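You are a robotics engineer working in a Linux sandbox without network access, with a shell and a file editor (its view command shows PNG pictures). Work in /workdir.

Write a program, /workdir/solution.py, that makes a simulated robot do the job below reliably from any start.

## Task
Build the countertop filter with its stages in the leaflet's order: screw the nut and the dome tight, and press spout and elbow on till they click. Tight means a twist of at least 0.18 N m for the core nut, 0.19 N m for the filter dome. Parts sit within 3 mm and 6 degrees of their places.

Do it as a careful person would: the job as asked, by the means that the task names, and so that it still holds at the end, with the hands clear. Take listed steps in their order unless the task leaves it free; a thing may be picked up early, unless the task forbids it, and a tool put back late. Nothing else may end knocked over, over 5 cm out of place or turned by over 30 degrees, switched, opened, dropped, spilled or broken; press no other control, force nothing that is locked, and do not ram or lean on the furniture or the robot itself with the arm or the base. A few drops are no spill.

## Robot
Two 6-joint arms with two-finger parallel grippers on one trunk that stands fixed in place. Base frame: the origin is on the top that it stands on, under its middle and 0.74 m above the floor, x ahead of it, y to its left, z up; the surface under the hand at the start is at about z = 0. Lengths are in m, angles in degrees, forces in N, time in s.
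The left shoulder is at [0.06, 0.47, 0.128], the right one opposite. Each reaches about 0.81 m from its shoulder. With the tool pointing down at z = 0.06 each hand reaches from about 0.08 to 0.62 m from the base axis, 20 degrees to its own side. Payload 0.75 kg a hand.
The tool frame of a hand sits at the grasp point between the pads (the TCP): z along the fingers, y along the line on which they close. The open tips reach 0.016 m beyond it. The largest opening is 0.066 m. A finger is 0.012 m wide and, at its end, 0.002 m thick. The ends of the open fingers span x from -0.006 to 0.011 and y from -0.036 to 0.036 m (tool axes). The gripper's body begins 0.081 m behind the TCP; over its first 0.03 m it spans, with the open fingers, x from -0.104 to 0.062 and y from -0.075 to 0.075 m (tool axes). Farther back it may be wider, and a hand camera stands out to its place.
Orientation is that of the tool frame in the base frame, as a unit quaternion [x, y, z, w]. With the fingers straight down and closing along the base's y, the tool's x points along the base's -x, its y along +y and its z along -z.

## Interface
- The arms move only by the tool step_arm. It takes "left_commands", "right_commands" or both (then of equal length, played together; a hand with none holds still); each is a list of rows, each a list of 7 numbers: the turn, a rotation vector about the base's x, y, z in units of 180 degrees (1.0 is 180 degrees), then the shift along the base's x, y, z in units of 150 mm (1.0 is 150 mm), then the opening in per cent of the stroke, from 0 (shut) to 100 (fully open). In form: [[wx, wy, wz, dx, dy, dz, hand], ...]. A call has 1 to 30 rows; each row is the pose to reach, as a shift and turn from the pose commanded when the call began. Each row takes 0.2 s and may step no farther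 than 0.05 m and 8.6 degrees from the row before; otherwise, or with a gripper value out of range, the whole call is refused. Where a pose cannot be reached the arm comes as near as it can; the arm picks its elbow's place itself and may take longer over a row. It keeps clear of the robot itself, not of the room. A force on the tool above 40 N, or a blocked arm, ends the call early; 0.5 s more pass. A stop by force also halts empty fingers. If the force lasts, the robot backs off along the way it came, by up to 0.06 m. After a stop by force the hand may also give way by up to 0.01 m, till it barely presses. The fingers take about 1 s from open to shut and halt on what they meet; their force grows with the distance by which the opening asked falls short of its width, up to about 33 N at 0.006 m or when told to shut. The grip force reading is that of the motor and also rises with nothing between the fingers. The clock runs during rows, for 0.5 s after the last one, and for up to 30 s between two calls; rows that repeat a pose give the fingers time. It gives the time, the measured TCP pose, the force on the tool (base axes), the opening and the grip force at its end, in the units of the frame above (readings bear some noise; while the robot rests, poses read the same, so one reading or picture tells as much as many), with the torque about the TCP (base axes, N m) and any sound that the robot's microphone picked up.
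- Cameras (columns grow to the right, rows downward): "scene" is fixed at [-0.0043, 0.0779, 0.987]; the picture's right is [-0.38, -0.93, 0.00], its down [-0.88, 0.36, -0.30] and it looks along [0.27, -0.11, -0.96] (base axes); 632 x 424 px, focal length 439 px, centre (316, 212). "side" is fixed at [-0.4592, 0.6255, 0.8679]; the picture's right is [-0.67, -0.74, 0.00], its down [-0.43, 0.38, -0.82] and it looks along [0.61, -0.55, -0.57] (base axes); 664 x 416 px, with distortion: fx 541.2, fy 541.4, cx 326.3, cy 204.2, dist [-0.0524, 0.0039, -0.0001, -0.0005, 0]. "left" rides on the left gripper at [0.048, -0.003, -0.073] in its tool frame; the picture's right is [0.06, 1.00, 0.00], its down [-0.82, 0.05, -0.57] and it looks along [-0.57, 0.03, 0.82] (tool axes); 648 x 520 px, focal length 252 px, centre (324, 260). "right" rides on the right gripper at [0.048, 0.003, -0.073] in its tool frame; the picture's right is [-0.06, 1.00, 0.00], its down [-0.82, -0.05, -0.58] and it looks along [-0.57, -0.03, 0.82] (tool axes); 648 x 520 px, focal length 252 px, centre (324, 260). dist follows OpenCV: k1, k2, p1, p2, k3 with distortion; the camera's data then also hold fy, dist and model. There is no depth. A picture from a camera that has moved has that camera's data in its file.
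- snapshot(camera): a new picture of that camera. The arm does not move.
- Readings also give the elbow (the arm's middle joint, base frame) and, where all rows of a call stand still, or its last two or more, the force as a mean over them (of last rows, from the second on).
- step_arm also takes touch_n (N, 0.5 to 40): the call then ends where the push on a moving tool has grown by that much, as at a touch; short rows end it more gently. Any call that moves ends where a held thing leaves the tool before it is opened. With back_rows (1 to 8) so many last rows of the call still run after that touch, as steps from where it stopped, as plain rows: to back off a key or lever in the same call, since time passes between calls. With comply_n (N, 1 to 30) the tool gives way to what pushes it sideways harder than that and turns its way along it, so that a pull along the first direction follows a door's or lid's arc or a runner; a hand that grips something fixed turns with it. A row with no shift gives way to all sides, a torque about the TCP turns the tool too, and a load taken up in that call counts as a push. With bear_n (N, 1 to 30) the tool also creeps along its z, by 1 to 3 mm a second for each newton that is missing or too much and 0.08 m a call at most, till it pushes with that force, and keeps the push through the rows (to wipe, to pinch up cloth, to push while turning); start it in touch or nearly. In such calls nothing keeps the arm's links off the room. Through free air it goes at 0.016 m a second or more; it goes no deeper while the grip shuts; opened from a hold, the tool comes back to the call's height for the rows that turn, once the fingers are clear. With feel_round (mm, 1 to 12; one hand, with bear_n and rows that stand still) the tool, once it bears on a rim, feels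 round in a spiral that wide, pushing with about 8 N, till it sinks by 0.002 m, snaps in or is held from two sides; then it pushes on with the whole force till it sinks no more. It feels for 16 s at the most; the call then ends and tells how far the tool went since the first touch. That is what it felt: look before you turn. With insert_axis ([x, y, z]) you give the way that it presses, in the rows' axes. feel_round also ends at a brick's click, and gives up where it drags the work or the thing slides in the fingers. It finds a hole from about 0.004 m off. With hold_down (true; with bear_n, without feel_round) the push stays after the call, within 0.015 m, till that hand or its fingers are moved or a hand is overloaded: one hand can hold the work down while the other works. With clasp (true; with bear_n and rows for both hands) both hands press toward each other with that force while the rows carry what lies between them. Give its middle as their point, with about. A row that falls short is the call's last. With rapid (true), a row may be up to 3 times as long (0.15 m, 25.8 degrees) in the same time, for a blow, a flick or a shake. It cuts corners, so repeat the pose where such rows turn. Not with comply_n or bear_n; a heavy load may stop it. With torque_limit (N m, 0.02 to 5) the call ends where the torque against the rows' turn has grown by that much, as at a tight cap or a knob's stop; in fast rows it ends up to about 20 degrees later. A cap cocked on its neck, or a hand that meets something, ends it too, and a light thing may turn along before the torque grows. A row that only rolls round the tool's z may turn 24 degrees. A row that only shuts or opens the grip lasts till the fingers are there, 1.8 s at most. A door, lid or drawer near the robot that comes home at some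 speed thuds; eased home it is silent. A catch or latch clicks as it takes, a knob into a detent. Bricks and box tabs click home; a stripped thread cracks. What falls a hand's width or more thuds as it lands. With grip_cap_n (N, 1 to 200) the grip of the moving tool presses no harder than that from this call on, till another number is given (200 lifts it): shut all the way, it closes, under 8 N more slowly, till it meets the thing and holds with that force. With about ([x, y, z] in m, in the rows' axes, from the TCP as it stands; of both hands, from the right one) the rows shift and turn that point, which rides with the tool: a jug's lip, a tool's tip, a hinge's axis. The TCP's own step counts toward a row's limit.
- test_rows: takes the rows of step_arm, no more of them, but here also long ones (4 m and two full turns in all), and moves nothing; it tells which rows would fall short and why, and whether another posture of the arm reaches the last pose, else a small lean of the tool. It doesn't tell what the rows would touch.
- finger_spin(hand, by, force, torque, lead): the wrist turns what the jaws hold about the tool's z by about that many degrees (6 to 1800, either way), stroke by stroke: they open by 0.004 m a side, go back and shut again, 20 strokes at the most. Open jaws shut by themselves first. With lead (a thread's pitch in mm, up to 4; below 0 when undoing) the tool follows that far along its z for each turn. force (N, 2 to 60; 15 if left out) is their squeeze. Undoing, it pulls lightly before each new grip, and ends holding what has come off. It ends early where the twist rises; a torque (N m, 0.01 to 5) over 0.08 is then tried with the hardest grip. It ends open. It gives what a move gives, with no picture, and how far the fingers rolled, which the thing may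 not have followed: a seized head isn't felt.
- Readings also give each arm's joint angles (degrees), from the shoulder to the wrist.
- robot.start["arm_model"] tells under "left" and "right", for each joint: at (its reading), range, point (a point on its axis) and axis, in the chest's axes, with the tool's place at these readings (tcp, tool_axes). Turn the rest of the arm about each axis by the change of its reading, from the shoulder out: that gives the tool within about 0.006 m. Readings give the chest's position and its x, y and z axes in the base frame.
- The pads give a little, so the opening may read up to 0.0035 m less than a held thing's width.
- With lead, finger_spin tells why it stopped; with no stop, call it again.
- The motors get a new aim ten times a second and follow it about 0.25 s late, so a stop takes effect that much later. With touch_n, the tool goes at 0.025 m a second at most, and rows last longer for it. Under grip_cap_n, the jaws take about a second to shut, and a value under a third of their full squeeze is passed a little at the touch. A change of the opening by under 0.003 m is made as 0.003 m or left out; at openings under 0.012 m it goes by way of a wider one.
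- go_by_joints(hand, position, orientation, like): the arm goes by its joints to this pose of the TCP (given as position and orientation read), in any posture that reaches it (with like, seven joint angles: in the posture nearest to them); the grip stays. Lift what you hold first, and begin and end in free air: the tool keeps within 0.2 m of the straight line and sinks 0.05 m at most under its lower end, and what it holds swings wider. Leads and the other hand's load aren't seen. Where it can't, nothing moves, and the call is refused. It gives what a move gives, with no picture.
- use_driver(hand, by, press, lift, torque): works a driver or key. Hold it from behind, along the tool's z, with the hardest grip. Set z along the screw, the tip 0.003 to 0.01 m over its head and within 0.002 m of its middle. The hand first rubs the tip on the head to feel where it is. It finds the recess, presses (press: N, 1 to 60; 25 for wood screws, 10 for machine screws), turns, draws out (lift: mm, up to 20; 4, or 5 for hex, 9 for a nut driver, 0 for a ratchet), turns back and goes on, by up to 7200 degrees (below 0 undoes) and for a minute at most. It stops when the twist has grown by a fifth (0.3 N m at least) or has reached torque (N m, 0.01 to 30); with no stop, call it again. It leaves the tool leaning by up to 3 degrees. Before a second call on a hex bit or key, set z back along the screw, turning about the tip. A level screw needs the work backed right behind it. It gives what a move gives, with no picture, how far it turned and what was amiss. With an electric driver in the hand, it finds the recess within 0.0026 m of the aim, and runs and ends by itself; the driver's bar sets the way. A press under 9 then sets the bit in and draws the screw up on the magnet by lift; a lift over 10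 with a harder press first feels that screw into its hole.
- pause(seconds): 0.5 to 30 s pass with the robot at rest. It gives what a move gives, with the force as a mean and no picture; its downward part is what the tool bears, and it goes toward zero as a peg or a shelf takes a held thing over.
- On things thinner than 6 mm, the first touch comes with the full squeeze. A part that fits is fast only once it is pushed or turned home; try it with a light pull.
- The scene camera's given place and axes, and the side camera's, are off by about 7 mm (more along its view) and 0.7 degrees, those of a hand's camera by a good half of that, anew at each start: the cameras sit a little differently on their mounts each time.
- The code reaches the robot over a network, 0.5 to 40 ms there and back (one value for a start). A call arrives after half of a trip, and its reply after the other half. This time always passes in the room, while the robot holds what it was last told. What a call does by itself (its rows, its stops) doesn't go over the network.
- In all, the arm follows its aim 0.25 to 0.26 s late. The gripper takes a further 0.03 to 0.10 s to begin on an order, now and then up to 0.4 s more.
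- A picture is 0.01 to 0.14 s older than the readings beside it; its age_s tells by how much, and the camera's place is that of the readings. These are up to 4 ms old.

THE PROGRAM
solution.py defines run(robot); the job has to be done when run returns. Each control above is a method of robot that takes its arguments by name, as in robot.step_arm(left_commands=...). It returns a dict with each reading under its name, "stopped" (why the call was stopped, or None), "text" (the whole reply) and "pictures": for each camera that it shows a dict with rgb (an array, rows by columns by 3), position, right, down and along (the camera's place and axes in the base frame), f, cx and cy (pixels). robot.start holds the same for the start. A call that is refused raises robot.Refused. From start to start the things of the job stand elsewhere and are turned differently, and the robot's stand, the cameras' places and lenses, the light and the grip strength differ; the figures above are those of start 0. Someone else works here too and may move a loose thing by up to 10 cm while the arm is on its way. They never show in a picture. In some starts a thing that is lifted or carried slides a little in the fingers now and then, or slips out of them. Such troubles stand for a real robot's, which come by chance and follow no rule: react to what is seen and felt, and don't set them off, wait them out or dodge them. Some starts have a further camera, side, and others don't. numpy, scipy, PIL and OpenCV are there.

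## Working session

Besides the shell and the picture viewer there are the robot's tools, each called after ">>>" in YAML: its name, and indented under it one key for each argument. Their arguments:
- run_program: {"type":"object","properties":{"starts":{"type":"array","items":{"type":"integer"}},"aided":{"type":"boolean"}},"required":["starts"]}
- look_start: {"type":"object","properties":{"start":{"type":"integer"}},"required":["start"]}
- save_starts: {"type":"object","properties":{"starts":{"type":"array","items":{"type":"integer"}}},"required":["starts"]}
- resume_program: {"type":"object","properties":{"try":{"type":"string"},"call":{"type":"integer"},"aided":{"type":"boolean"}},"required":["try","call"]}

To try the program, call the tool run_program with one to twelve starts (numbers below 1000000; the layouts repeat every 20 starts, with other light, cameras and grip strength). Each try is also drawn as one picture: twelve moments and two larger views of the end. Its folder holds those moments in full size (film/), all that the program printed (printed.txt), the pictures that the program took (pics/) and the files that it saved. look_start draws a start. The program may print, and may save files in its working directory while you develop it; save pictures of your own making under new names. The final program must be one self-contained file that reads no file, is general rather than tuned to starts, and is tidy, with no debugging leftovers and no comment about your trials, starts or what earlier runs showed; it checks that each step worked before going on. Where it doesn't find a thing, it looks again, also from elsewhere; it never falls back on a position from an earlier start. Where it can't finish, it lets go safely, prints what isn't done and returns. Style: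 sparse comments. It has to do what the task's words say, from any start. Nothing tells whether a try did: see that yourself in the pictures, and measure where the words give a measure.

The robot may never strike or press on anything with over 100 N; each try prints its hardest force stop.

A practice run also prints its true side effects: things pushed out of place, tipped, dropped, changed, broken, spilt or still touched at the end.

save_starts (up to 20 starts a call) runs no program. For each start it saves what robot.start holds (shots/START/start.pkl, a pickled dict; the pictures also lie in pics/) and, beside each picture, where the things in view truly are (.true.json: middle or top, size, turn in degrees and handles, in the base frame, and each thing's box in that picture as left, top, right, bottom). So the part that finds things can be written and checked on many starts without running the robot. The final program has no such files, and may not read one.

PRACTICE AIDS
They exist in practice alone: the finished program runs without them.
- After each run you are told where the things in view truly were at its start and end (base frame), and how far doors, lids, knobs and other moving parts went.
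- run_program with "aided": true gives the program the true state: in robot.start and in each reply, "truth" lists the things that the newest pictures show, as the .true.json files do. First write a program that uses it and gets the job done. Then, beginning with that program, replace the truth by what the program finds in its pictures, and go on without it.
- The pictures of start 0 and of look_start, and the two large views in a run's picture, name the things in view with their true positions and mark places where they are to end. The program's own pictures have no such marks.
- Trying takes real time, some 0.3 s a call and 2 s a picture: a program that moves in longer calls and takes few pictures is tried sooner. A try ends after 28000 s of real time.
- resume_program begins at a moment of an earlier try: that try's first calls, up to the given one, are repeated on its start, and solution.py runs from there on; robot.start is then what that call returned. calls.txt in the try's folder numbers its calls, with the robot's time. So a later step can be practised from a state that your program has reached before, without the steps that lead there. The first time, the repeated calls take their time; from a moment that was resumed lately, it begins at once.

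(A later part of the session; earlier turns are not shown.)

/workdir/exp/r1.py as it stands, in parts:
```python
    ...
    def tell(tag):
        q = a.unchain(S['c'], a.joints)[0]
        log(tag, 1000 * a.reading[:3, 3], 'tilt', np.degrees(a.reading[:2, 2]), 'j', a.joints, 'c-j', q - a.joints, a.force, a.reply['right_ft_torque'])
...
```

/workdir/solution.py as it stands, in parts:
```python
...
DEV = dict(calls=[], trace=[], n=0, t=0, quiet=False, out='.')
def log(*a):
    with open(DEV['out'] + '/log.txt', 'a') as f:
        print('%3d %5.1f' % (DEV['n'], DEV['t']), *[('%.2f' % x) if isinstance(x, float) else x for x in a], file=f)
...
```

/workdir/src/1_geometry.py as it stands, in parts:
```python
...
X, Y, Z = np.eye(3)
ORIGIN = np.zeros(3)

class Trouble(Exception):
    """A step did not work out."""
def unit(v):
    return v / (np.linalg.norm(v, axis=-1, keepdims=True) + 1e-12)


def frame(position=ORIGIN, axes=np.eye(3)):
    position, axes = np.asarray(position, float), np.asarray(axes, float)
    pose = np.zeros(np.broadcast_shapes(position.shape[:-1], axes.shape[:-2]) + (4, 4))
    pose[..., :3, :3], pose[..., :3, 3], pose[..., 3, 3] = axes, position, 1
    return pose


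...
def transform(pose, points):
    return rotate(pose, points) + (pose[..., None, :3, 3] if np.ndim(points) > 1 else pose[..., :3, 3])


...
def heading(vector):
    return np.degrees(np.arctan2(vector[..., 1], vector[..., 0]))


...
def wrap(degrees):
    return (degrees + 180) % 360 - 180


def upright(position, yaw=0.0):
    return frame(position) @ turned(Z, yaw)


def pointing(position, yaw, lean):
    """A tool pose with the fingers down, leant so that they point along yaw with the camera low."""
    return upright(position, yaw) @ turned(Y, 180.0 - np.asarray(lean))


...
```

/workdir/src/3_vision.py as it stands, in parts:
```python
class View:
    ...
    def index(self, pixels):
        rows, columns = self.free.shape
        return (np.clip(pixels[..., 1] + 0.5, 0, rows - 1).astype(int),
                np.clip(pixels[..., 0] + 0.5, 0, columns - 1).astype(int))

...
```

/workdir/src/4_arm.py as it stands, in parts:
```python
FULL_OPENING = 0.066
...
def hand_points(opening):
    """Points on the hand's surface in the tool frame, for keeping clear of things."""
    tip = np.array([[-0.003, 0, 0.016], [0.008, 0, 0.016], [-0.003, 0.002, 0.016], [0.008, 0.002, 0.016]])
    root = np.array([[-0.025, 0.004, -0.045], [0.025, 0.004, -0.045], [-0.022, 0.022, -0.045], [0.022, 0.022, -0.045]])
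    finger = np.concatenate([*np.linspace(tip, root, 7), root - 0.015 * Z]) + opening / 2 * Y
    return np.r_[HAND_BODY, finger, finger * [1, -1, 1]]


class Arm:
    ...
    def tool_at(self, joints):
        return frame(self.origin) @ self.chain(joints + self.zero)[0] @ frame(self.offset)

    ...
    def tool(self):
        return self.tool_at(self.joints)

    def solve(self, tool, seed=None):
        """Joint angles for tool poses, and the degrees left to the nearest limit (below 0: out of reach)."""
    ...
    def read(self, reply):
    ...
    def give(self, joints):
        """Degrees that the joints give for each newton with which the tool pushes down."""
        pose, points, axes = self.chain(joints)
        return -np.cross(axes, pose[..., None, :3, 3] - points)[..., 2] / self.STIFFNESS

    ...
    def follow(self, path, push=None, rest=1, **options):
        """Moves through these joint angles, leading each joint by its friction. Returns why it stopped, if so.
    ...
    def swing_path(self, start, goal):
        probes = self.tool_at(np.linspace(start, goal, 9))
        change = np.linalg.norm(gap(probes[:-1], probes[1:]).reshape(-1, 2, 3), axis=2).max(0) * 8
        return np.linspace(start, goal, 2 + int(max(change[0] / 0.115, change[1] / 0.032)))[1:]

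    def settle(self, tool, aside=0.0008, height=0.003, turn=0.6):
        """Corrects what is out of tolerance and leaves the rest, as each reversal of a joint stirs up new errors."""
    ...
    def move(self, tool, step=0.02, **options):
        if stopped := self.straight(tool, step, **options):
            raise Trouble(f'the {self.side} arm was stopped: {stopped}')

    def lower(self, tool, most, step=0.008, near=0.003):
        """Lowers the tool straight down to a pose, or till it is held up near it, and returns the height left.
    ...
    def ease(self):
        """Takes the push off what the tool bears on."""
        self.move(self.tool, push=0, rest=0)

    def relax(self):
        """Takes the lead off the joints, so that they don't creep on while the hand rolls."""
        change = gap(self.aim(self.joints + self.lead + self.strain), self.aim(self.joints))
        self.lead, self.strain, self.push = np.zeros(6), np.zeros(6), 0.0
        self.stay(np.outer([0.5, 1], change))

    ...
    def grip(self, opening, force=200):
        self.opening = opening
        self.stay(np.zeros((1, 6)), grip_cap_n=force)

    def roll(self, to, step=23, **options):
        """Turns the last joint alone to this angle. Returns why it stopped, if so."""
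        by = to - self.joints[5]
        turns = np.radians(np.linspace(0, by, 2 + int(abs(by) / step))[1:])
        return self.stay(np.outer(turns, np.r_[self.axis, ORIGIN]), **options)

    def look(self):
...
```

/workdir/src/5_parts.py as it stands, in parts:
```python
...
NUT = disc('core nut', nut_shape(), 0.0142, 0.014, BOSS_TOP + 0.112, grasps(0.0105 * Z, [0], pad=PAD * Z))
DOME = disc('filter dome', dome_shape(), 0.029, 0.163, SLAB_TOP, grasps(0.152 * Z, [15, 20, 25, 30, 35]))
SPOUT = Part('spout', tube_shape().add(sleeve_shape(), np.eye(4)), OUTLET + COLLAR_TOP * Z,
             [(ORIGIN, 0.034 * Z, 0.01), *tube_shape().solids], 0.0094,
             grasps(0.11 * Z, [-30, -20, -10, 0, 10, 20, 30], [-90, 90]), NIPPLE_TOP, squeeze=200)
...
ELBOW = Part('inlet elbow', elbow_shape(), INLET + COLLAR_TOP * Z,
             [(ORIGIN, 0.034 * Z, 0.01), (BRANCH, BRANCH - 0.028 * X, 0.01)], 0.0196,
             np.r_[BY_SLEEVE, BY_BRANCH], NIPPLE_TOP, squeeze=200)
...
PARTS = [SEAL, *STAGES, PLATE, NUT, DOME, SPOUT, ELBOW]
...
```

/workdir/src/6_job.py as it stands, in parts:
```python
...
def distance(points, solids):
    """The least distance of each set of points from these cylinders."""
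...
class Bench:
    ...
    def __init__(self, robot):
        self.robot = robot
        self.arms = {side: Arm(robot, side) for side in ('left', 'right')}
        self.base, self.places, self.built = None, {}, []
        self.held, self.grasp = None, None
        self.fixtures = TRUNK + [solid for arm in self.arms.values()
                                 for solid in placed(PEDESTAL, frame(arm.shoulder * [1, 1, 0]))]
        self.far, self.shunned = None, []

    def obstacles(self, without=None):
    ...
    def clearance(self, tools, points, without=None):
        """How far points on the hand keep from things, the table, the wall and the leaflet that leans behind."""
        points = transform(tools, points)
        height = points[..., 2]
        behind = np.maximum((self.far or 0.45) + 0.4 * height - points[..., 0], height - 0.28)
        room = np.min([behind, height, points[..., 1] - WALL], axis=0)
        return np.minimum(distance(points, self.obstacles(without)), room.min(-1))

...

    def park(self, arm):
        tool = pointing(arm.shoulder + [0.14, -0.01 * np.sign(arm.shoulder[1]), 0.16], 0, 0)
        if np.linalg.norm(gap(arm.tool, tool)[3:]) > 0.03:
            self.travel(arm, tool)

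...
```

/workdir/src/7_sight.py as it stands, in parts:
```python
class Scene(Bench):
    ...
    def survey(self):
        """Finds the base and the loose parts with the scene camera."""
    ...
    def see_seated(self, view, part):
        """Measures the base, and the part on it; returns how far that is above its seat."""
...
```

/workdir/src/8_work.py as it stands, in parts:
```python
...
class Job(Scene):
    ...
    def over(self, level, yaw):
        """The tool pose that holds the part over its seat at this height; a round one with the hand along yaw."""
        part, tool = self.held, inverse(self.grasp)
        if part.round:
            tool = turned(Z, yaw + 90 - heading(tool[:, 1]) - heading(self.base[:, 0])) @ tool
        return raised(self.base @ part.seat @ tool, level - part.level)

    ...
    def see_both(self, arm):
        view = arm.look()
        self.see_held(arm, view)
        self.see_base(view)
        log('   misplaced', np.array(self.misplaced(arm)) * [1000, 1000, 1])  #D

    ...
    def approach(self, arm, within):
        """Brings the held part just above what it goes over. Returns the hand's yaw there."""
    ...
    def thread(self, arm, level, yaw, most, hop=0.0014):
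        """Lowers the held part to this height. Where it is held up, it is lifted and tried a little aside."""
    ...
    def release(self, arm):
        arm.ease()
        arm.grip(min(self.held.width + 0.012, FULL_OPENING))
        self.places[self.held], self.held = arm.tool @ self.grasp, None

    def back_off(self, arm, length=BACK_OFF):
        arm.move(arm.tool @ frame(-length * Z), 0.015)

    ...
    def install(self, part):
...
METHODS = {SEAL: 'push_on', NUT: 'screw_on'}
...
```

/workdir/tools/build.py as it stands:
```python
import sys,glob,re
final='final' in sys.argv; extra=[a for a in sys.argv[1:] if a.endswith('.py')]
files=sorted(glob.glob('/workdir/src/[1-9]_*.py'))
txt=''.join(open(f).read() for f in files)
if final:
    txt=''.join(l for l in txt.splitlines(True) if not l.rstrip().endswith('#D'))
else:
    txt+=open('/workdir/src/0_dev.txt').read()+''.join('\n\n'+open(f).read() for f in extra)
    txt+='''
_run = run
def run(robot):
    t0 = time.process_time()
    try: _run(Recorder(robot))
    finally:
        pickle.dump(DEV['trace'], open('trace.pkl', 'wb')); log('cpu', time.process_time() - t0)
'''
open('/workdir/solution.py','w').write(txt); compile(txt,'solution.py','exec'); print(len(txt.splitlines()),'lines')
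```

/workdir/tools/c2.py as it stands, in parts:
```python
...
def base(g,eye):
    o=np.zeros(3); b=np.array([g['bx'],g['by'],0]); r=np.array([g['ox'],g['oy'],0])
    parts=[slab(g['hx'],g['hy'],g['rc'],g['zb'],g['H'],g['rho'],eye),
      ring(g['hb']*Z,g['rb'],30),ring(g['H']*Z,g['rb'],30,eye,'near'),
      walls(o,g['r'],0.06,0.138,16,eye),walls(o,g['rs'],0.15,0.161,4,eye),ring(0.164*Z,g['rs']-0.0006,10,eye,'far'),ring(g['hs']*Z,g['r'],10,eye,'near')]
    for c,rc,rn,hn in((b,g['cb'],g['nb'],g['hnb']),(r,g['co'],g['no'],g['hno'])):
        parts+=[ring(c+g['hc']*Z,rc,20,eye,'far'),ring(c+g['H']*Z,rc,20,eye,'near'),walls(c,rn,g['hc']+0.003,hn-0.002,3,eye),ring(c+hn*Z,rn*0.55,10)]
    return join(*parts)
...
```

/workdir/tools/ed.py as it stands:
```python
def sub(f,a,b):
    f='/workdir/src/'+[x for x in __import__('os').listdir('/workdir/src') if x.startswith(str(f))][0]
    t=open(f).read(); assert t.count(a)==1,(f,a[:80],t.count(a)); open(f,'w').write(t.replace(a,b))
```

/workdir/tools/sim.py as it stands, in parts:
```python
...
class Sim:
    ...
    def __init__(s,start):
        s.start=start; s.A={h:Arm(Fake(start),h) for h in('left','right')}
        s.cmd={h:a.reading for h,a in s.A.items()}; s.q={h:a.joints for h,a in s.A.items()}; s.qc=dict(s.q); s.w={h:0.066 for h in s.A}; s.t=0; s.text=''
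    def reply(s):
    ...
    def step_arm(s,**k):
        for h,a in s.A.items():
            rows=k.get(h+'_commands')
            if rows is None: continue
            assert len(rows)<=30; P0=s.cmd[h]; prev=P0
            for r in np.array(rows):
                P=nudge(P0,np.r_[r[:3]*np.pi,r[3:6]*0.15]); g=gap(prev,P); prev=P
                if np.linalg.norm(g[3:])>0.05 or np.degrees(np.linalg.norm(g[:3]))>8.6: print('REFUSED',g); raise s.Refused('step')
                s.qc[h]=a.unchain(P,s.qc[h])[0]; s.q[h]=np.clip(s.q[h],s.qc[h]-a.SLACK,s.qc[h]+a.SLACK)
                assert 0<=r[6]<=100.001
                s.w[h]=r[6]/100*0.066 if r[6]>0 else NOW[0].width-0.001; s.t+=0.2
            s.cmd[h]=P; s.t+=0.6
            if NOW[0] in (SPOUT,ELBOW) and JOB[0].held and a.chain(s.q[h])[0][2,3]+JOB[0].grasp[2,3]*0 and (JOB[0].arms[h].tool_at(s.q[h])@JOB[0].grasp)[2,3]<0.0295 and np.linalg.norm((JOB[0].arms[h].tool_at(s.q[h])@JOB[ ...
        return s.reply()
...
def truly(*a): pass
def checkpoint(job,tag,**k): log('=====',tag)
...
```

```bash
cd /workdir; cat > exp/s1.py <<'E'
def upright_on(job, arm, part):
    """Sets the open hand upright about the part."""
    hold = {NUT: 0.171, DOME: job.places[part][2, 3] + 0.158}[part]
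    place = np.r_[job.places[part][:2, 3], hold]
    arm.settle(pointing(place, heading(arm.tool[:, 1]) - 90, 0), 0.001, 0.003, 1.0)
    arm.relax()

def screw_on(job, arm, part):
    name = 'nut' if part is NUT else 'dome'
    yaw = job.approach(arm, 0.001)
    checkpoint(job, part.name + ' above', yaw=yaw)
    if part is DOME:
        job.thread(arm, 0.14, yaw, 6)
        arm.lower(job.over(0.05, yaw), 6, 0.025); job.see_both(arm)
        arm.lower(job.over(0.024, yaw), 6, 0.006); job.see_both(arm)
    else:
        arm.lower(job.over(0.154, yaw), 5, 0.005)
        arm.relax(); arm.roll(165, torque_limit=0.12)
    tell(arm, 'down'); truly(job.robot, 'right', name, 'filter base')
    checkpoint(job, part.name + ' rests', yaw=yaw)
    arm.ease(); wide = 0.056 if part is NUT else FULL_OPENING
    arm.grip(wide); job.places[part], job.held = arm.tool @ job.grasp, None
    if part is DOME:
        job.see_seated(arm.look(), part)
        upright_on(job, arm, part); tell(arm, 'upright')
        job.see_seated(arm.look(), part)
        upright_on(job, arm, part); tell(arm, 'upright')
    for k in range(10):
        arm.roll(-165); tell(arm, 'back')
        job.see_seated(arm.look(), part)
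        upright_on(job, arm, part); tell(arm, 'centred')
        arm.grip(0, 12); tell(arm, 'grip')
        stopped = arm.roll(165, torque_limit=0.12); tell(arm, 'fwd')
        truly(job.robot, 'right', name, 'filter base')
        arm.grip(wide)
        if stopped or abs(wrap(true_yaw(job.robot) - heading(job.base[:, 0]))) > 15: break
    checkpoint(job, part.name + ' down', yaw=yaw)
    for push, limit in ((0, 0.2), (0, 0.3), (12, 0.2), (12, 0.3), (20, 0.3), (20, 0.45)) + ((20, 0.7), (20, 1.0)) * (part is DOME):
        arm.roll(0); job.base = upright(np.r_[true_of('filter base')['centre'][:2], 0], true_yaw(job.robot)); job.places[part] = job.base @ part.seat
        job.see_seated(arm.look(), part)
        upright_on(job, arm, part); arm.grip(0); tell(arm, 'grip')
        if push: arm.move(arm.tool, push=push); tell(arm, 'pushed')
        stopped = arm.roll(25, 2, torque_limit=limit); tell(arm, 'fwd %d %.2f' % (push, limit))
        truly(job.robot, 'right', name, 'filter base')
        arm.ease(); arm.grip(wide)
    job.back_off(arm, 0.025)

def true_of(name):
    T = DEV['truth']; T = T.get('things', T) if isinstance(T, dict) else T
    return next(t for t in T if t['name'] == name)
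def true_yaw(robot): return true_of('filter base')['yaw']

def press_on(job, arm, part):
    yaw = job.approach(arm, 0.001)
    checkpoint(job, part.name + ' above', yaw=yaw)
    arm.clicked = False
    truly(job.robot, 'right', part.name, 'filter base')
    left = arm.lower(job.over(part.level - 0.002, yaw), 10, 0.005, 0); tell(arm, 'light')
    job.see_both(arm); truly(job.robot, 'right', part.name, 'filter base')
    left = arm.lower(job.over(part.level - 0.004, yaw), 32, 0.005, 0); tell(arm, 'hard')
    job.see_both(arm); truly(job.robot, 'right', part.name, 'filter base')
    job.release(arm); job.back_off(arm)
    job.see_seated(arm.look(), part); truly(job.robot, 'right', part.name, 'filter base')

Job.screw_on, Job.press_on = screw_on, press_on
METHODS.update({DOME: 'screw_on', SPOUT: 'press_on', ELBOW: 'press_on'})
def run(robot):
    s = layout(robot); log('layout', s)
    todo = {16: PARTS[:8], 0: [DOME], 3: [DOME, SPOUT], 9: [SPOUT, ELBOW], 10: [ELBOW, SPOUT], 8: [SPOUT, ELBOW]}[s]
    job = Job(robot); job.survey()
    job.withdraw = lambda arm: sys_exit()
    try:
        for part in todo:
            job.install(part)
    except (SystemExit, Trouble) as trouble:
        print('Not done:', trouble)
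    except Exception:
        import traceback; log(traceback.format_exc())
def sys_exit(): raise SystemExit
E
python3 tools/build.py exp/s1.py; cat > v/sx.py <<'E'
exec(open('/workdir/exp/s1.py').read())
def layout(r): return LAY
def true_of(n): return dict(centre=list(TR['base'][:3,3]),yaw=heading(TR['base'][:,0]))
E
for s in 16 0 3 9 10 8; do (echo "LAY=$s"; cat v/sx.py) > v/sy.py; sed -i 's/np.degrees(np.linalg.norm(g\[:3\]))>8.6/np.degrees(np.linalg.norm(g[:3]))>(24 if angle(unit(g[:3]),P[:3,2])%180<1 or angle(unit(g[:3]),-P[:3,2])<1 else 8.6)/' tools/sim.py; python3 tools/sim.py v/sy.py $s; grep -A12 Traceback v/log.txt; done
```

```text
1451 lines
REFUSED [-0.    0.01 -0.35  0.    0.    0.  ]
Not done: 
16 calls 178 t 334 cpu 4 tight [] plans 5.16 2.01 2.21 2.16 2.13 2.14 0.96 2.54 ['TROUBLE a move was refused: step']
REFUSED [ 0.   -0.01  0.35  0.    0.    0.  ]
Not done: 
0 calls 38 t 72 cpu 2 tight [] plans 0.07 ['TROUBLE a move was refused: step']
Not done: 
3 calls 160 t 258 cpu 2 tight [] plans 0.05 ['TROUBLE the right arm cannot reach that far']
Not done: 
9 calls 20 t 47 cpu 1 tight [' 20 -31.1'] plans 1.16 ['TROUBLE the right arm did not get there: no clear way']
Not done: 
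10 calls 30 t 71 cpu 2 tight [] plans 3.83 1.28 ['TROUBLE the fingers are held up above the spout']
Not done: 
8 calls 33 t 73 cpu 2 tight [' 21 -14.5'] plans 0.28 2.71 ['TROUBLE the fingers are held up above the inlet elbow']
```

```bash
cd /workdir; python3 - <<'E'
t=open('tools/sim.py').read()
t=t.replace("s.cmd={h:a.reading for h,a in s.A.items()};","s.cmd={h:frame(a.reading[:3,3]+0.008*Z,np.diag([-1.,1,-1])) for h,a in s.A.items()};")
t=t.replace("s.q[h]=np.clip(s.q[h],s.qc[h]-a.SLACK,s.qc[h]+a.SLACK)","qs=s.qc[h]+a.SAG*a.give(s.qc[h]); s.q[h]=np.clip(s.q[h],qs-a.SLACK,qs+a.SLACK)")
open('tools/sim.py','w').write(t)
E
sed -i 's/    job.release(arm); job.back_off(arm)$/    job.release(arm); job.back_off(arm); arm.clicked = False/' exp/s1.py
for s in 3 9; do (echo "LAY=$s"; cat v/sx.py) > v/sy.py; python3 tools/sim.py v/sy.py $s; tail -22 v/log.txt | cut -c1-200; done
```

```text
Not done: 
3 calls 147 t 245 cpu 2 tight [] plans 0.05 ['TROUBLE the right arm cannot reach that far']
105 186.4 fwd 12 0.20 [213.92  46.95 170.54] tilt [-0.39 -1.36] j5 24.7 [0 0 0] [0, 0, 0] w 57.0 push 4.8
109 190.4    settle 1 [ 0.15  0.16 -0.01] [ 0.03 -0.01  0.  ]
111 192.2 grip [213.85  46.84 182.01] tilt [-0.01 -0.03] j5 0.3 [0 0 0] [0, 0, 0] w 57.0 push 0.0
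112 194.0 pushed [213.78  46.61 170.5 ] tilt [-0.43 -1.42] j5 0.3 [0 0 0] [0, 0, 0] w 57.0 push 4.8
113 197.2 fwd 12 0.30 [213.8   46.56 170.4 ] tilt [-0.41 -1.45] j5 24.7 [0 0 0] [0, 0, 0] w 57.0 push 4.8
117 201.2    settle 1 [ 0.28  0.6  -0.  ] [ 0.05 -0.02  0.  ]
119 203.0 grip [213.72  46.4  182.  ] tilt [-0.02 -0.05] j5 0.3 [0 0 0] [0, 0, 0] w 57.0 push 0.0
120 205.2 pushed [213.5   45.65 157.83] tilt [-0.88 -2.96] j5 0.3 [0 0 0] [0, 0, 0] w 57.0 push 4.8
121 208.4 fwd 20 0.30 [213.52  45.6  157.73] tilt [-0.87 -2.98] j5 24.7 [0 0 0] [0, 0, 0] w 57.0 push 4.8
125 212.8    settle 1 [ 0.09 -0.02  0.  ] [-0. -0.  0.]
127 214.6 grip [213.91  47.02 182.  ] tilt [-0.  0.] j5 0.3 [0 0 0] [0, 0, 0] w 57.0 push 0.0
128 216.8 pushed [213.69  46.3  157.77] tilt [-0.87 -2.91] j5 0.3 [0 0 0] [0, 0, 0] w 57.0 push 4.8
129 220.0 fwd 20 0.45 [213.71  46.25 157.68] tilt [-0.86 -2.94] j5 24.7 [0 0 0] [0, 0, 0] w 57.0 push 4.8
133 224.4    settle 1 [0.32 0.75 0.  ] [-0. -0.  0.]
135 226.2 grip [213.68  46.25 182.  ] tilt [-0.  0.] j5 0.3 [0 0 0] [0, 0, 0] w 57.0 push 0.0
136 228.4 pushed [213.45  45.49 157.82] tilt [-0.87 -2.91] j5 0.3 [0 0 0] [0, 0, 0] w 57.0 push 4.8
137 231.6 fwd 20 0.70 [213.47  45.44 157.73] tilt [-0.86 -2.94] j5 24.7 [0 0 0] [0, 0, 0] w 57.0 push 4.8
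141 236.0    settle 1 [ 0.09 -0.02  0.  ] [-0. -0.  0.]
143 237.8 grip [213.91  47.02 182.  ] tilt [-0.  0.] j5 0.3 [0 0 0] [0, 0, 0] w 57.0 push 0.0
144 240.0 pushed [213.69  46.3  157.77] tilt [-0.87 -2.91] j5 0.3 [0 0 0] [0, 0, 0] w 57.0 push 4.8
145 243.2 fwd 20 1.00 [213.71  46.25 157.68] tilt [-0.86 -2.94] j5 24.7 [0 0 0] [0, 0, 0] w 57.0 push 4.8
147 245.2 TROUBLE the right arm cannot reach that far
Not done: 
9 calls 20 t 47 cpu 1 tight [' 20 -31.3'] plans 1.16 ['TROUBLE the right arm did not get there: no clear way']
  6  21.4 travel right [206.86 -83.95 183.4 ] level 0.18 0 margin 29.6 [48.89 77.17]
  7  24.6 calibrated right [0. 0. 0. 0. 0. 0.] [0. 0. 0.] [0. 0. 0.] 130.00 misfit [0. 0. 0. 0. 0.]
  7  24.6 travel right [ 259.48 -126.91  147.06] level 0.15 0 margin 40.0 [77.21 70.59]
  8  26.8 calibrated right [0. 0. 0. 0. 0. 0.] [0. 0. 0.] [0. 0. 0.] 130.00 misfit [0. 0. 0. 0. 0. 0.]
  8  26.8 travel right [ 260.85 -123.8   183.17] level 0.15 0 margin 43.5 [70.6  69.68]
  9  28.0 calibrated right [0. 0. 0. 0. 0. 0.] [0. 0. 0.] [0. 0. 0.] 130.00 misfit [0. 0. 0. 0. 0. 0. 0.]
  9  28.0 travel right [ 214.42 -414.43  263.62] level 0.18 0 margin 4.0 [69.71 23.58]
 10  32.0 ===== spout
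 10  32.0 travel right [ 362.91 -379.12  275.25] level 0.26 0 margin 4.4 [ 23.57 113.7 ]
 11  34.4 plan spout (np.int64(1), np.int64(1)) 1.16
 11  34.4 travel right [ 404.02 -369.55  167.2 ] level 0.17 0 margin 7.7 [113.7   32.73]
 13  37.2    settle 1 [ 0.02 -0.06 -0.  ] [-0.02 -0.01  0.  ]
 13  37.2    lower 37.60 push -0.0 [ 0.02 -0.06] [-0.02 -0.01  0.  ] [0 0 0] 31.40
 14  38.6    lower 29.61 push -0.0 [ 0.03 -0.11] [-0.03 -0.01  0.01] [0 0 0] 31.40
 15  40.0    lower 21.62 push -0.0 [ 0.04 -0.16] [-0.04 -0.01  0.01] [0 0 0] 31.40
 16  41.4    lower 13.63 push -0.0 [ 0.04 -0.19] [-0.05 -0.01  0.01] [0 0 0] 31.40
 17  42.8    lower 5.65 push -0.0 [ 0.05 -0.21] [-0.06 -0.01  0.02] [0 0 0] 31.40
 18  44.2    lower 0.02 push -0.0 [ 0.05 -0.23] [-0.06 -0.02  0.02] [0 0 0] 31.40
 18  44.2    settle 0 [ 0.05 -0.23 -0.02] [-0.06 -0.02  0.02]
 19  45.0 gripped 8.40 0
 20  46.8 travel right [263.96  18.25 175.92] level 0.44 1 margin -31.3 [35.47 15.28]
 20  46.8 TROUBLE the right arm did not get there: no clear way
```

```bash
cd /workdir; cat >> v/sy.py <<'E'
_tr=Job.travel
def travel(s,arm,tool,without=None):
    try: return _tr(s,arm,tool,without)
    except Trouble:
        print(arm.joints, arm.solve(tool)); print(arm.tool, tool); print(s.far)
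        pts=np.r_[hand_points(0.01), transform(s.grasp,s.held.points)]
        for j in arm.swing_path(arm.joints, arm.solve(tool)[0])[::3]:
            T=arm.tool_at(j); P=transform(T,pts); print(j, T[:3,3], [round(float(1000*distance(P,[o])),0) for o in s.obstacles() if distance(P,[o])<0.02], s.clearance(T,pts))
        raise
Job.travel=travel
E
python3 tools/sim.py v/sy.py 9
```

```text
[13.66 13.71 86.11  4.76 99.66 13.62] (array([  71.18,   22.56,   71.02,  -11.  ,   69.46, -146.53]), array(28.47))
[[-0.94  0.   -0.34  0.4 ]
 [ 0.    1.    0.   -0.37]
 [ 0.34  0.   -0.94  0.17]
 [ 0.    0.    0.    1.  ]] [[ 0.72  0.64  0.26  0.26]
 [ 0.6  -0.77  0.22  0.02]
 [ 0.34  0.   -0.94  0.18]
 [ 0.    0.    0.    1.  ]]
0.488
[15.35 13.97 85.67  4.29 98.78  8.91] [ 0.41 -0.36  0.17] [] 0.03277585586927545
[20.43 14.75 84.34  2.9  96.11 -5.22] [ 0.41 -0.33  0.16] [] 0.022418283157547066
[ 25.5   15.53  83.01   1.51  93.45 -19.36] [ 0.41 -0.3   0.16] [-14.0] -0.013641181881085877
[ 30.58  16.31  81.68   0.12  90.78 -33.49] [ 0.41 -0.26  0.16] [-23.0] -0.02300376989995318
[ 35.65  17.09  80.34  -1.27  88.12 -47.62] [ 0.41 -0.23  0.16] [-12.0] -0.012370811150014836
[ 40.73  17.88  79.01  -2.66  85.45 -61.75] [ 0.4  -0.19  0.16] [-17.0] -0.01703183442606116
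[ 45.8   18.66  77.68  -4.05  82.79 -75.88] [ 0.39 -0.15  0.16] [] 0.023226992623652794
[ 50.88  19.44  76.35  -5.44  80.12 -90.01] [ 0.37 -0.12  0.16] [] 0.021005898983685812
[  55.95   20.22   75.02   -6.83   77.46 -104.14] [ 0.35 -0.08  0.16] [13.0] 0.012964513440529627
[  61.03   21.     73.69   -8.22   74.79 -118.27] [ 0.33 -0.05  0.17] [12.0, 10.0] 0.009601564438811197
[  66.1    21.78   72.35   -9.61   72.12 -132.4 ] [ 0.3  -0.01  0.17] [12.0] 0.011865038530200066
[  71.18   22.56   71.02  -11.     69.46 -146.53] [0.26 0.02 0.18] [15.0] 0.015282174375236584
Not done: 
9 calls 20 t 47 cpu 1 tight [' 20 -31.3'] plans 1.16 ['TROUBLE the right arm did not get there: no clear way']
```

```bash
cd /workdir; sed -i 's/3: \[DOME, SPOUT\], 9: \[SPOUT, ELBOW\]/3: [DOME], 9: [ELBOW]/; s/^    job.back_off(arm, 0.025)$/    job.back_off(arm, 0.012)/' exp/s1.py; for s in 16 0 3 9 10 8; do (echo "LAY=$s"; cat v/sx.py) > v/sy.py; python3 tools/sim.py v/sy.py $s; grep -A12 Traceback v/log.txt; done; python3 tools/build.py exp/s1.py
```

```text
16 calls 272 t 493 cpu 5 tight [] plans 5.16 2.01 2.21 2.16 2.13 2.14 0.96 2.54 []
0 calls 148 t 253 cpu 2 tight [] plans 0.07 []
3 calls 148 t 246 cpu 2 tight [] plans 0.05 []
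9 calls 28 t 68 cpu 2 tight [] plans 5.17 []
Not done: 
10 calls 38 t 81 cpu 2 tight [' 38 -inf'] plans 3.83 1.28 ['TROUBLE the right arm did not get there: no clear way']
8 calls 47 t 96 cpu 2 tight [' 20 -14.9', ' 38 -1.3'] plans 0.28 2.71 []
1451 lines
```

```bash
cd /workdir; sed -i 's/10: \[ELBOW, SPOUT\]/10: [ELBOW, SPOUT], 5: [ELBOW, SPOUT], 12: [SPOUT, ELBOW], 18: [SPOUT, ELBOW]/' exp/s1.py; for s in 5 12 18; do (echo "LAY=$s"; cat v/sx.py) > v/sy.py; python3 tools/sim.py v/sy.py $s; grep -A12 Traceback v/log.txt; done; python3 tools/build.py exp/s1.py
```

```text
Not done: 
5 calls 37 t 79 cpu 2 tight [' 37 -36.5'] plans 3.71 0.61 ['TROUBLE the right arm did not get there: no clear way']
Not done: 
12 calls 36 t 72 cpu 2 tight [' 36 -27.5'] plans 0.21 3.14 ['TROUBLE the right arm did not get there: no clear way']
Not done: 
18 calls 37 t 75 cpu 2 tight [' 37 -19.9'] plans 0.19 2.62 ['TROUBLE the right arm did not get there: no clear way']
1451 lines
```

```bash
cd /workdir; cat > v/e.py <<'E'
exec(open('/workdir/tools/ed.py').read())
t=open('/workdir/src/6_job.py').read()
a=t.index("    def travel("); b=t.index("    def park(")
t=t[:a]+'''    def ways(self, arm, tool):
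        """Paths that rise, swing over and go down to a pose: the direct ones first, then detours."""
        start = arm.tool
        low, high = sorted((start[2, 3], tool[2, 3]))
        levels = low + np.arange(0, 0.28, 0.03)
        if self.held:
            levels = levels[np.argsort(abs(levels - high))]
        for detour, level, slant in itertools.product((0, -0.06, 0.06, -0.12), levels, (0, 1)):
            legs = []
            for end, seed in ((start, arm.joints), (tool, None)):
                rise = max(level - end[2, 3], 0) * (Z - slant * end[:3, 2] * FLAT / max(-end[2, 2], 0.5))
                legs.append(arm.solve(frame(np.linspace(ORIGIN, rise, 2 + int(np.linalg.norm(rise) / 0.03))) @ end, seed))
            (up, room_up), (down, room_down) = legs
            middle, room = (up[-1] + down[-1]) / 2, 0
            if detour:
                pose = arm.tool_at(middle)
                middle, room = arm.solve(frame(detour * unit((pose[:3, 3] - arm.shoulder) * FLAT)) @ pose, middle)
            if min(room_up.min(), room_down.min(), room) > min(room_up[0], 0) - 0.5:
                path = np.r_[up[1:], arm.swing_path(up[-1], middle), arm.swing_path(middle, down[-1]), down[-2::-1]]
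                yield path[np.abs(np.diff(path, axis=0, prepend=arm.joints[None])).max(1) > 1e-3]

    def travel(self, arm, tool):
        """Goes to a pose by a way that keeps the hand and what it holds clear of things."""
        points = hand_points(max(arm.width, arm.opening))
        if self.held:
            points = np.r_[points, transform(self.grasp, self.held.points)]
        ends, best = np.array([arm.tool, tool]), (-np.inf, None)
        at_ends = self.clearance(ends, points)
        for path in self.ways(arm, tool):
            if not len(path):
                return
            tools = arm.tool_at(path)
            away = np.linalg.norm(tools[:, None, :3, 3] - ends[:, :3, 3], axis=2)
            wanted = np.minimum(0.025, (at_ends - 0.004 + 0.15 * away).min(1))
            margin = (self.clearance(tools, points) - wanted).min()
            if margin > best[0]:
                best = margin, path
            if margin > 0:
                break
        log('travel', arm.side, 1000 * tool[:3, 3], 'margin %.1f' % (1000 * best[0]), 1000 * at_ends)  #D
        if stopped := 'no clear way' if best[0] < -0.015 else arm.follow(best[1]):
            self.shunned.append(tool)
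            raise Trouble(f'the {arm.side} arm did not get there: {stopped}')

'''+t[b:]
open('/workdir/src/6_job.py','w').write(t)
sub(1,"ORIGIN = np.zeros(3)","ORIGIN, FLAT = np.zeros(3), X + Y")
for f in ('6_job','7_sight','8_work'):
    p='/workdir/src/%s.py'%f; t=open(p).read().replace('* [1, 1, 0]','* FLAT'); open(p,'w').write(t)
E
python3 v/e.py; for s in 5 12 18 8 10; do (echo "LAY=$s"; cat v/sx.py) > v/sy.py; python3 tools/sim.py v/sy.py $s; grep -A12 Traceback v/log.txt; done
```

```text
5 calls 46 t 96 cpu 3 tight [' 37 -3.5'] plans 3.71 0.61 []
Not done: 
12 calls 36 t 73 cpu 2 tight [' 36 -19.2'] plans 0.21 3.14 ['TROUBLE the right arm did not get there: no clear way']
Not done: 
18 calls 37 t 75 cpu 2 tight [' 37 -17.9'] plans 0.19 2.62 ['TROUBLE the right arm did not get there: no clear way']
8 calls 47 t 94 cpu 3 tight [] plans 0.28 2.71 []
Not done: 
10 calls 38 t 81 cpu 2 tight [' 38 -inf'] plans 3.83 1.28 ['TROUBLE the right arm did not get there: no clear way']
```

```bash
cd /workdir; python3 tools/build.py exp/s1.py
```

```text
1462 lines
```

>>> run_program:
  starts: [16,0,3,9,8,5]
  aided: true

```text
start 16: the program ran to its end; ended at 39 s after 18 calls; force stops 0; side effects: none; picture: runs/028_start16/film.png
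truly, at the start (base frame, m): filter base middle [0.375, -0.056, 0.082], turned 97.0 degrees; core seal middle [0.287, 0.183, 0.014], turned 90.0 degrees; sediment stage middle [0.338, 0.118, 0.014], turned 90.0 degrees; alloy stage middle [0.247, 0.247, 0.014], turned 90.0 degrees; carbon stage middle [0.407, 0.183, 0.014], turned 90.0 degrees; mineral stage middle [0.248, 0.117, 0.014], turned 90.0 degrees; stone stage middle [0.337, 0.248, 0.014], turned 90.0 degrees; pressure plate middle [0.23, -0.253, 0.016], turned 90.0 degrees; core nut middle [0.229, -0.318, 0.011], turned -90.0 degrees; filter dome middle [0.385, -0.269, 0.086], turned -90.0 degrees; spout middle [0.356, -0.379, 0.075], turned -90.0 degrees; inlet elbow middle [0.264, -0.384, 0.021], turned -90.0 degrees; stage tray middle [0.332, 0.183, 0.007], turned -90.0 degrees; dome tray middle [0.314, -0.318, 0.016], turned -90.0 degrees; countertop filter leaflet middle [0.59, 0.018, 0.133], turned -89.0 degrees; red tea towel middle [0.336, 0.425, 0.022], its own corners [[0.377, 0.407, 0.001], [0.431, 0.338, 0.044], [0.276, 0.401, 0.001], [0.337, 0.542, 0.001]], 21% lying open
truly, at the end (base frame, m): filter base middle [0.375, -0.056, 0.082], turned 97.0 degrees; core seal middle [0.287, 0.183, 0.014], turned 90.0 degrees; sediment stage middle [0.338, 0.118, 0.014], turned 90.0 degrees; alloy stage middle [0.247, 0.247, 0.014], turned 90.0 degrees; carbon stage middle [0.407, 0.183, 0.014], turned 90.0 degrees; mineral stage middle [0.248, 0.117, 0.014], turned 90.0 degrees; stone stage middle [0.337, 0.248, 0.014], turned 90.0 degrees; pressure plate middle [0.23, -0.253, 0.016], turned 90.0 degrees; core nut middle [0.229, -0.318, 0.011], turned -90.0 degrees; filter dome middle [0.385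, -0.269, 0.086], turned -90.0 degrees; spout middle [0.356, -0.379, 0.075], turned -90.0 degrees; inlet elbow middle [0.264, -0.384, 0.021], turned -90.0 degrees; stage tray middle [0.332, 0.183, 0.007], turned -90.0 degrees; countertop filter leaflet middle [0.59, 0.018, 0.133], turned -89.0 degrees; dome tray middle [0.314, -0.318, 0.016], turned -90.0 degrees; red tea towel middle [0.336, 0.425, 0.022], its own corners [[0.377, 0.407, 0.001], [0.431, 0.338, 0.044], [0.276, 0.401, 0.001], [0.337, 0.542, 0.001]], 21% lying open

start 0: the program ran to its end; ended at 43 s after 20 calls; force stops 0; side effects: none; picture: runs/028_start0/film.png
truly, at the start (base frame, m): filter base middle [0.24, -0.061, 0.082], turned 132.0 degrees; core seal middle [0.297, 0.189, 0.014], turned 87.0 degrees; sediment stage middle [0.344, 0.121, 0.014], turned 87.0 degrees; alloy stage middle [0.261, 0.256, 0.014], turned 87.0 degrees; carbon stage middle [0.417, 0.182, 0.014], turned 87.0 degrees; mineral stage middle [0.254, 0.126, 0.014], turned 87.0 degrees; stone stage middle [0.351, 0.251, 0.014], turned 87.0 degrees; pressure plate middle [0.216, -0.244, 0.016], turned 93.0 degrees; core nut middle [0.219, -0.309, 0.011], turned -87.0 degrees; filter dome middle [0.371, -0.251, 0.086], turned -87.0 degrees; spout middle [0.349, -0.362, 0.075], turned -87.0 degrees; inlet elbow middle [0.258, -0.373, 0.021], turned -87.0 degrees; stage tray middle [0.342, 0.186, 0.007], turned -93.0 degrees; countertop filter leaflet middle [0.595, -0.055, 0.133], turned -90.0 degrees; dome tray middle [0.304, -0.304, 0.016], turned -87.0 degrees; red tea towel middle [0.336, 0.425, 0.022], its own corners [[0.377, 0.407, 0.001], [0.431, 0.338, 0.044], [0.276, 0.401,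 0.001], [0.337, 0.542, 0.001]], 21% lying open
truly, at the end (base frame, m): filter base middle [0.24, -0.061, 0.082], turned 132.0 degrees; core seal middle [0.297, 0.189, 0.014], turned 87.0 degrees; sediment stage middle [0.344, 0.121, 0.014], turned 87.0 degrees; alloy stage middle [0.261, 0.256, 0.014], turned 87.0 degrees; carbon stage middle [0.417, 0.182, 0.014], turned 87.0 degrees; mineral stage middle [0.254, 0.126, 0.014], turned 87.0 degrees; stone stage middle [0.351, 0.251, 0.014], turned 87.0 degrees; pressure plate middle [0.216, -0.244, 0.016], turned 93.0 degrees; core nut middle [0.219, -0.309, 0.011], turned -87.0 degrees; filter dome middle [0.371, -0.251, 0.086], turned -87.0 degrees; spout middle [0.349, -0.362, 0.075], turned -87.0 degrees; inlet elbow middle [0.258, -0.373, 0.021], turned -87.0 degrees; dome tray middle [0.304, -0.304, 0.016], turned -87.0 degrees; red tea towel middle [0.336, 0.425, 0.022], its own corners [[0.377, 0.407, 0.001], [0.431, 0.338, 0.044], [0.276, 0.401, 0.001], [0.337, 0.542, 0.001]], 21% lying open; stage tray middle [0.342, 0.186, 0.007], turned -93.0 degrees

start 3: the program ran to its end; ended at 37 s after 20 calls; force stops 0; side effects: none; picture: runs/028_start3/film.png
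truly, at the start (base frame, m): filter base middle [0.214, 0.047, 0.082], turned -37.0 degrees; core seal middle [0.235, 0.295, 0.014], turned 90.0 degrees; sediment stage middle [0.285, 0.23, 0.014], turned 90.0 degrees; alloy stage middle [0.195, 0.36, 0.014], turned 90.0 degrees; carbon stage middle [0.355, 0.295, 0.014], turned 90.0 degrees; mineral stage middle [0.195, 0.23, 0.014], turned 90.0 degrees; stone stage middle [0.285, 0.36, 0.014], turned 90.0 degrees; pressure plate middle [0.182, -0.144, 0.016], turned 89.0 degrees; core nut middle [0.18, -0.209, 0.011], turned -91.0 degrees; filter dome middle [0.336, -0.161, 0.086], turned -91.0 degrees; spout middle [0.306, -0.271, 0.075], turned -91.0 degrees; inlet elbow middle [0.214, -0.275, 0.021], turned -91.0 degrees; stage tray middle [0.28, 0.295, 0.007], turned -90.0 degrees; red tea towel middle [0.286, 0.525, 0.022], its own corners [[0.327, 0.507, 0.001], [0.381, 0.438, 0.044], [0.226, 0.501, 0.001], [0.287, 0.642, 0.001]], 21% lying open; dome tray middle [0.265, -0.21, 0.016], turned -91.0 degrees; countertop filter leaflet middle [0.54, 0.104, 0.133], turned -89.0 degrees
truly, at the end (base frame, m): filter base middle [0.214, 0.047, 0.082], turned -37.0 degrees; core seal middle [0.235, 0.295, 0.014], turned 90.0 degrees; sediment stage middle [0.285, 0.23, 0.014], turned 90.0 degrees; alloy stage middle [0.195, 0.36, 0.014], turned 90.0 degrees; carbon stage middle [0.355, 0.295, 0.014], turned 90.0 degrees; mineral stage middle [0.195, 0.23, 0.014], turned 90.0 degrees; stone stage middle [0.285, 0.36, 0.014], turned 90.0 degrees; pressure plate middle [0.182, -0.144, 0.016], turned 89.0 degrees; core nut middle [0.18, -0.209, 0.011], turned -91.0 degrees; filter dome middle [0.336, -0.161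, 0.086], turned -91.0 degrees; spout middle [0.306, -0.271, 0.075], turned -91.0 degrees; inlet elbow middle [0.214, -0.275, 0.021], turned -91.0 degrees; red tea towel middle [0.286, 0.525, 0.022], its own corners [[0.327, 0.507, 0.001], [0.381, 0.438, 0.044], [0.226, 0.501, 0.001], [0.287, 0.642, 0.001]], 21% lying open; dome tray middle [0.265, -0.21, 0.016], turned -91.0 degrees; stage tray middle [0.28, 0.295, 0.007], turned -90.0 degrees

start 9: the program ran to its end; ended at 43 s after 20 calls; force stops 0; side effects: none; picture: runs/028_start9/film.png
truly, at the start (base frame, m): filter base middle [0.3, -0.057, 0.082], turned 130.0 degrees; core seal middle [0.298, 0.198, 0.014], turned 91.0 degrees; sediment stage middle [0.35, 0.134, 0.014], turned 91.0 degrees; alloy stage middle [0.257, 0.262, 0.014], turned 91.0 degrees; carbon stage middle [0.418, 0.2, 0.014], turned 91.0 degrees; mineral stage middle [0.26, 0.132, 0.014], turned 91.0 degrees; stone stage middle [0.347, 0.264, 0.014], turned 91.0 degrees; pressure plate middle [0.244, -0.247, 0.016], turned 91.0 degrees; core nut middle [0.245, -0.312, 0.011], turned -89.0 degrees; filter dome middle [0.399, -0.259, 0.086], turned -89.0 degrees; spout middle [0.373, -0.37, 0.075], turned -89.0 degrees; inlet elbow middle [0.281, -0.377, 0.021], turned -89.0 degrees; countertop filter leaflet middle [0.595, -0.055, 0.133], turned -90.0 degrees; stage tray middle [0.343, 0.199, 0.007], turned -89.0 degrees; dome tray middle [0.33, -0.311, 0.016], turned -89.0 degrees; red tea towel middle [0.336, 0.425, 0.022], its own corners [[0.377, 0.407, 0.001], [0.431, 0.338, 0.044], [0.276, 0.401, 0.001], [0.337, 0.542, 0.001]], 21% lying open
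truly, at the end (base frame, m): filter base middle [0.3, -0.057, 0.082], turned 130.0 degrees; core seal middle [0.298, 0.198, 0.014], turned 91.0 degrees; sediment stage middle [0.35, 0.134, 0.014], turned 91.0 degrees; alloy stage middle [0.257, 0.262, 0.014], turned 91.0 degrees; carbon stage middle [0.418, 0.2, 0.014], turned 91.0 degrees; mineral stage middle [0.26, 0.132, 0.014], turned 91.0 degrees; stone stage middle [0.347, 0.264, 0.014], turned 91.0 degrees; pressure plate middle [0.244, -0.247, 0.016], turned 91.0 degrees; core nut middle [0.245, -0.312, 0.011], turned -89.0 degrees; filter dome middle [0.399, -0.259, 0.086], turned -89.0 degrees; spout middle [0.373, -0.37, 0.075], turned -89.0 degrees; inlet elbow middle [0.281, -0.377, 0.021], turned -89.0 degrees; red tea towel middle [0.336, 0.425, 0.022], its own corners [[0.377, 0.407, 0.001], [0.431, 0.338, 0.044], [0.276, 0.401, 0.001], [0.337, 0.542, 0.001]], 21% lying open; dome tray middle [0.33, -0.311, 0.016], turned -89.0 degrees; stage tray middle [0.343, 0.199, 0.007], turned -89.0 degrees

start 8: the program ran to its end; ended at 43 s after 20 calls; force stops 0; side effects: none; picture: runs/028_start8/film.png
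truly, at the start (base frame, m): filter base middle [0.226, -0.062, 0.082], turned 5.0 degrees; core seal middle [0.285, 0.195, 0.014], turned 90.0 degrees; sediment stage middle [0.335, 0.13, 0.014], turned 90.0 degrees; alloy stage middle [0.245, 0.26, 0.014], turned 90.0 degrees; carbon stage middle [0.405, 0.195, 0.014], turned 90.0 degrees; mineral stage middle [0.245, 0.13, 0.014], turned 90.0 degrees; stone stage middle [0.335, 0.26, 0.014], turned 90.0 degrees; pressure plate middle [0.232, -0.238, 0.016], turned 87.0 degrees; core nut middle [0.229, -0.303, 0.011], turned -93.0 degrees; filter dome middle [0.386, -0.261, 0.086], turned -93.0 degrees; spout middle [0.353, -0.369, 0.075], turned -92.0 degrees; inlet elbow middle [0.261, -0.371, 0.021], turned -93.0 degrees; stage tray middle [0.33, 0.195, 0.007], turned -90.0 degrees; red tea towel middle [0.336, 0.425, 0.022], its own corners [[0.377, 0.407, 0.001], [0.431, 0.338, 0.044], [0.276, 0.401, 0.001], [0.337, 0.542, 0.001]], 21% lying open; countertop filter leaflet middle [0.595, -0.055, 0.133], turned -90.0 degrees; dome tray middle [0.314, -0.307, 0.016], turned -93.0 degrees
truly, at the end (base frame, m): filter base middle [0.226, -0.062, 0.082], turned 5.0 degrees; core seal middle [0.285, 0.195, 0.014], turned 90.0 degrees; sediment stage middle [0.335, 0.13, 0.014], turned 90.0 degrees; alloy stage middle [0.245, 0.26, 0.014], turned 90.0 degrees; carbon stage middle [0.405, 0.195, 0.014], turned 90.0 degrees; mineral stage middle [0.245, 0.13, 0.014], turned 90.0 degrees; stone stage middle [0.335, 0.26, 0.014], turned 90.0 degrees; pressure plate middle [0.232, -0.238, 0.016], turned 87.0 degrees; core nut middle [0.229, -0.303, 0.011], turned -93.0 degrees; filter dome middle [0.386,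 -0.261, 0.086], turned -93.0 degrees; spout middle [0.353, -0.369, 0.075], turned -92.0 degrees; inlet elbow middle [0.261, -0.371, 0.021], turned -93.0 degrees; red tea towel middle [0.336, 0.425, 0.022], its own corners [[0.377, 0.407, 0.001], [0.431, 0.338, 0.044], [0.276, 0.401, 0.001], [0.337, 0.542, 0.001]], 21% lying open; dome tray middle [0.314, -0.307, 0.016], turned -93.0 degrees; stage tray middle [0.33, 0.195, 0.007], turned -90.0 degrees

start 5: the program ran to its end; ended at 42 s after 20 calls; force stops 0; side effects: none; picture: runs/028_start5/film.png
truly, at the start (base frame, m): filter base middle [0.255, -0.07, 0.082], turned 84.0 degrees; core seal middle [0.286, 0.186, 0.014], turned 91.0 degrees; sediment stage middle [0.338, 0.122, 0.014], turned 91.0 degrees; alloy stage middle [0.245, 0.25, 0.014], turned 91.0 degrees; carbon stage middle [0.406, 0.188, 0.014], turned 91.0 degrees; mineral stage middle [0.248, 0.12, 0.014], turned 91.0 degrees; stone stage middle [0.335, 0.252, 0.014], turned 91.0 degrees; pressure plate middle [0.234, -0.253, 0.016], turned 95.0 degrees; core nut middle [0.239, -0.317, 0.011], turned -85.0 degrees; filter dome middle [0.389, -0.254, 0.086], turned -85.0 degrees; spout middle [0.371, -0.366, 0.075], turned -85.0 degrees; inlet elbow middle [0.28, -0.38, 0.021], turned -85.0 degrees; stage tray middle [0.331, 0.187, 0.007], turned -89.0 degrees; countertop filter leaflet middle [0.586, -0.035, 0.133], turned -88.0 degrees; red tea towel middle [0.336, 0.425, 0.022], its own corners [[0.377, 0.407, 0.001], [0.431, 0.338, 0.044], [0.276, 0.401, 0.001], [0.337, 0.542, 0.001]], 21% lying open; dome tray middle [0.324, -0.31, 0.016], turned -85.0 degrees
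truly, at the end (base frame, m): filter base middle [0.255, -0.07, 0.082], turned 84.0 degrees; core seal middle [0.286, 0.186, 0.014], turned 91.0 degrees; sediment stage middle [0.338, 0.122, 0.014], turned 91.0 degrees; alloy stage middle [0.245, 0.25, 0.014], turned 91.0 degrees; carbon stage middle [0.406, 0.188, 0.014], turned 91.0 degrees; mineral stage middle [0.248, 0.12, 0.014], turned 91.0 degrees; stone stage middle [0.335, 0.252, 0.014], turned 91.0 degrees; pressure plate middle [0.234, -0.253, 0.016], turned 95.0 degrees; core nut middle [0.239, -0.317, 0.011], turned -85.0 degrees; filter dome middle [0.389, -0.254, 0.086], turned -85.0 degrees; spout middle [0.371, -0.366, 0.075], turned -85.0 degrees; inlet elbow middle [0.28, -0.38, 0.021], turned -85.0 degrees; red tea towel middle [0.336, 0.425, 0.022], its own corners [[0.377, 0.407, 0.001], [0.431, 0.338, 0.044], [0.276, 0.401, 0.001], [0.337, 0.542, 0.001]], 21% lying open; dome tray middle [0.324, -0.31, 0.016], turned -85.0 degrees; stage tray middle [0.331, 0.187, 0.007], turned -89.0 degrees
```

```bash
cd /workdir; tail -8 runs/028_start0/log.txt | cut -c1-220; tail -8 runs/028_start16/log.txt | cut -c1-220
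```

```text
    checkpoint(self, part.name)  #D
    ~~~~~~~~~~^^^^^^^^^^^^^^^^^
  File "solution.py", line 1352, in checkpoint
    with open(DEV['out'] + '/ck_%03d_%s.pkl' % (DEV['n'], tag.replace(' ', '_')), 'wb') as f: _Out(f).dump(st)
                                                                                              ~~~~~~~~~~~~^^^^
AttributeError: Can't get local object 'run.<locals>.<lambda>'

 20  43.4 cpu 12.75
    checkpoint(self, part.name)  #D
    ~~~~~~~~~~^^^^^^^^^^^^^^^^^
  File "solution.py", line 1352, in checkpoint
    with open(DEV['out'] + '/ck_%03d_%s.pkl' % (DEV['n'], tag.replace(' ', '_')), 'wb') as f: _Out(f).dump(st)
                                                                                              ~~~~~~~~~~~~^^^^
AttributeError: Can't get local object 'run.<locals>.<lambda>'

 18  39.2 cpu 12.00
```

```bash
cd /workdir; sed -i 's/    job.withdraw = lambda arm: sys_exit()/    Job.withdraw = lambda s, arm: sys_exit()/' exp/s1.py; python3 tools/build.py exp/s1.py; rm -rf runs/028*/pics
```

```text
1462 lines
```

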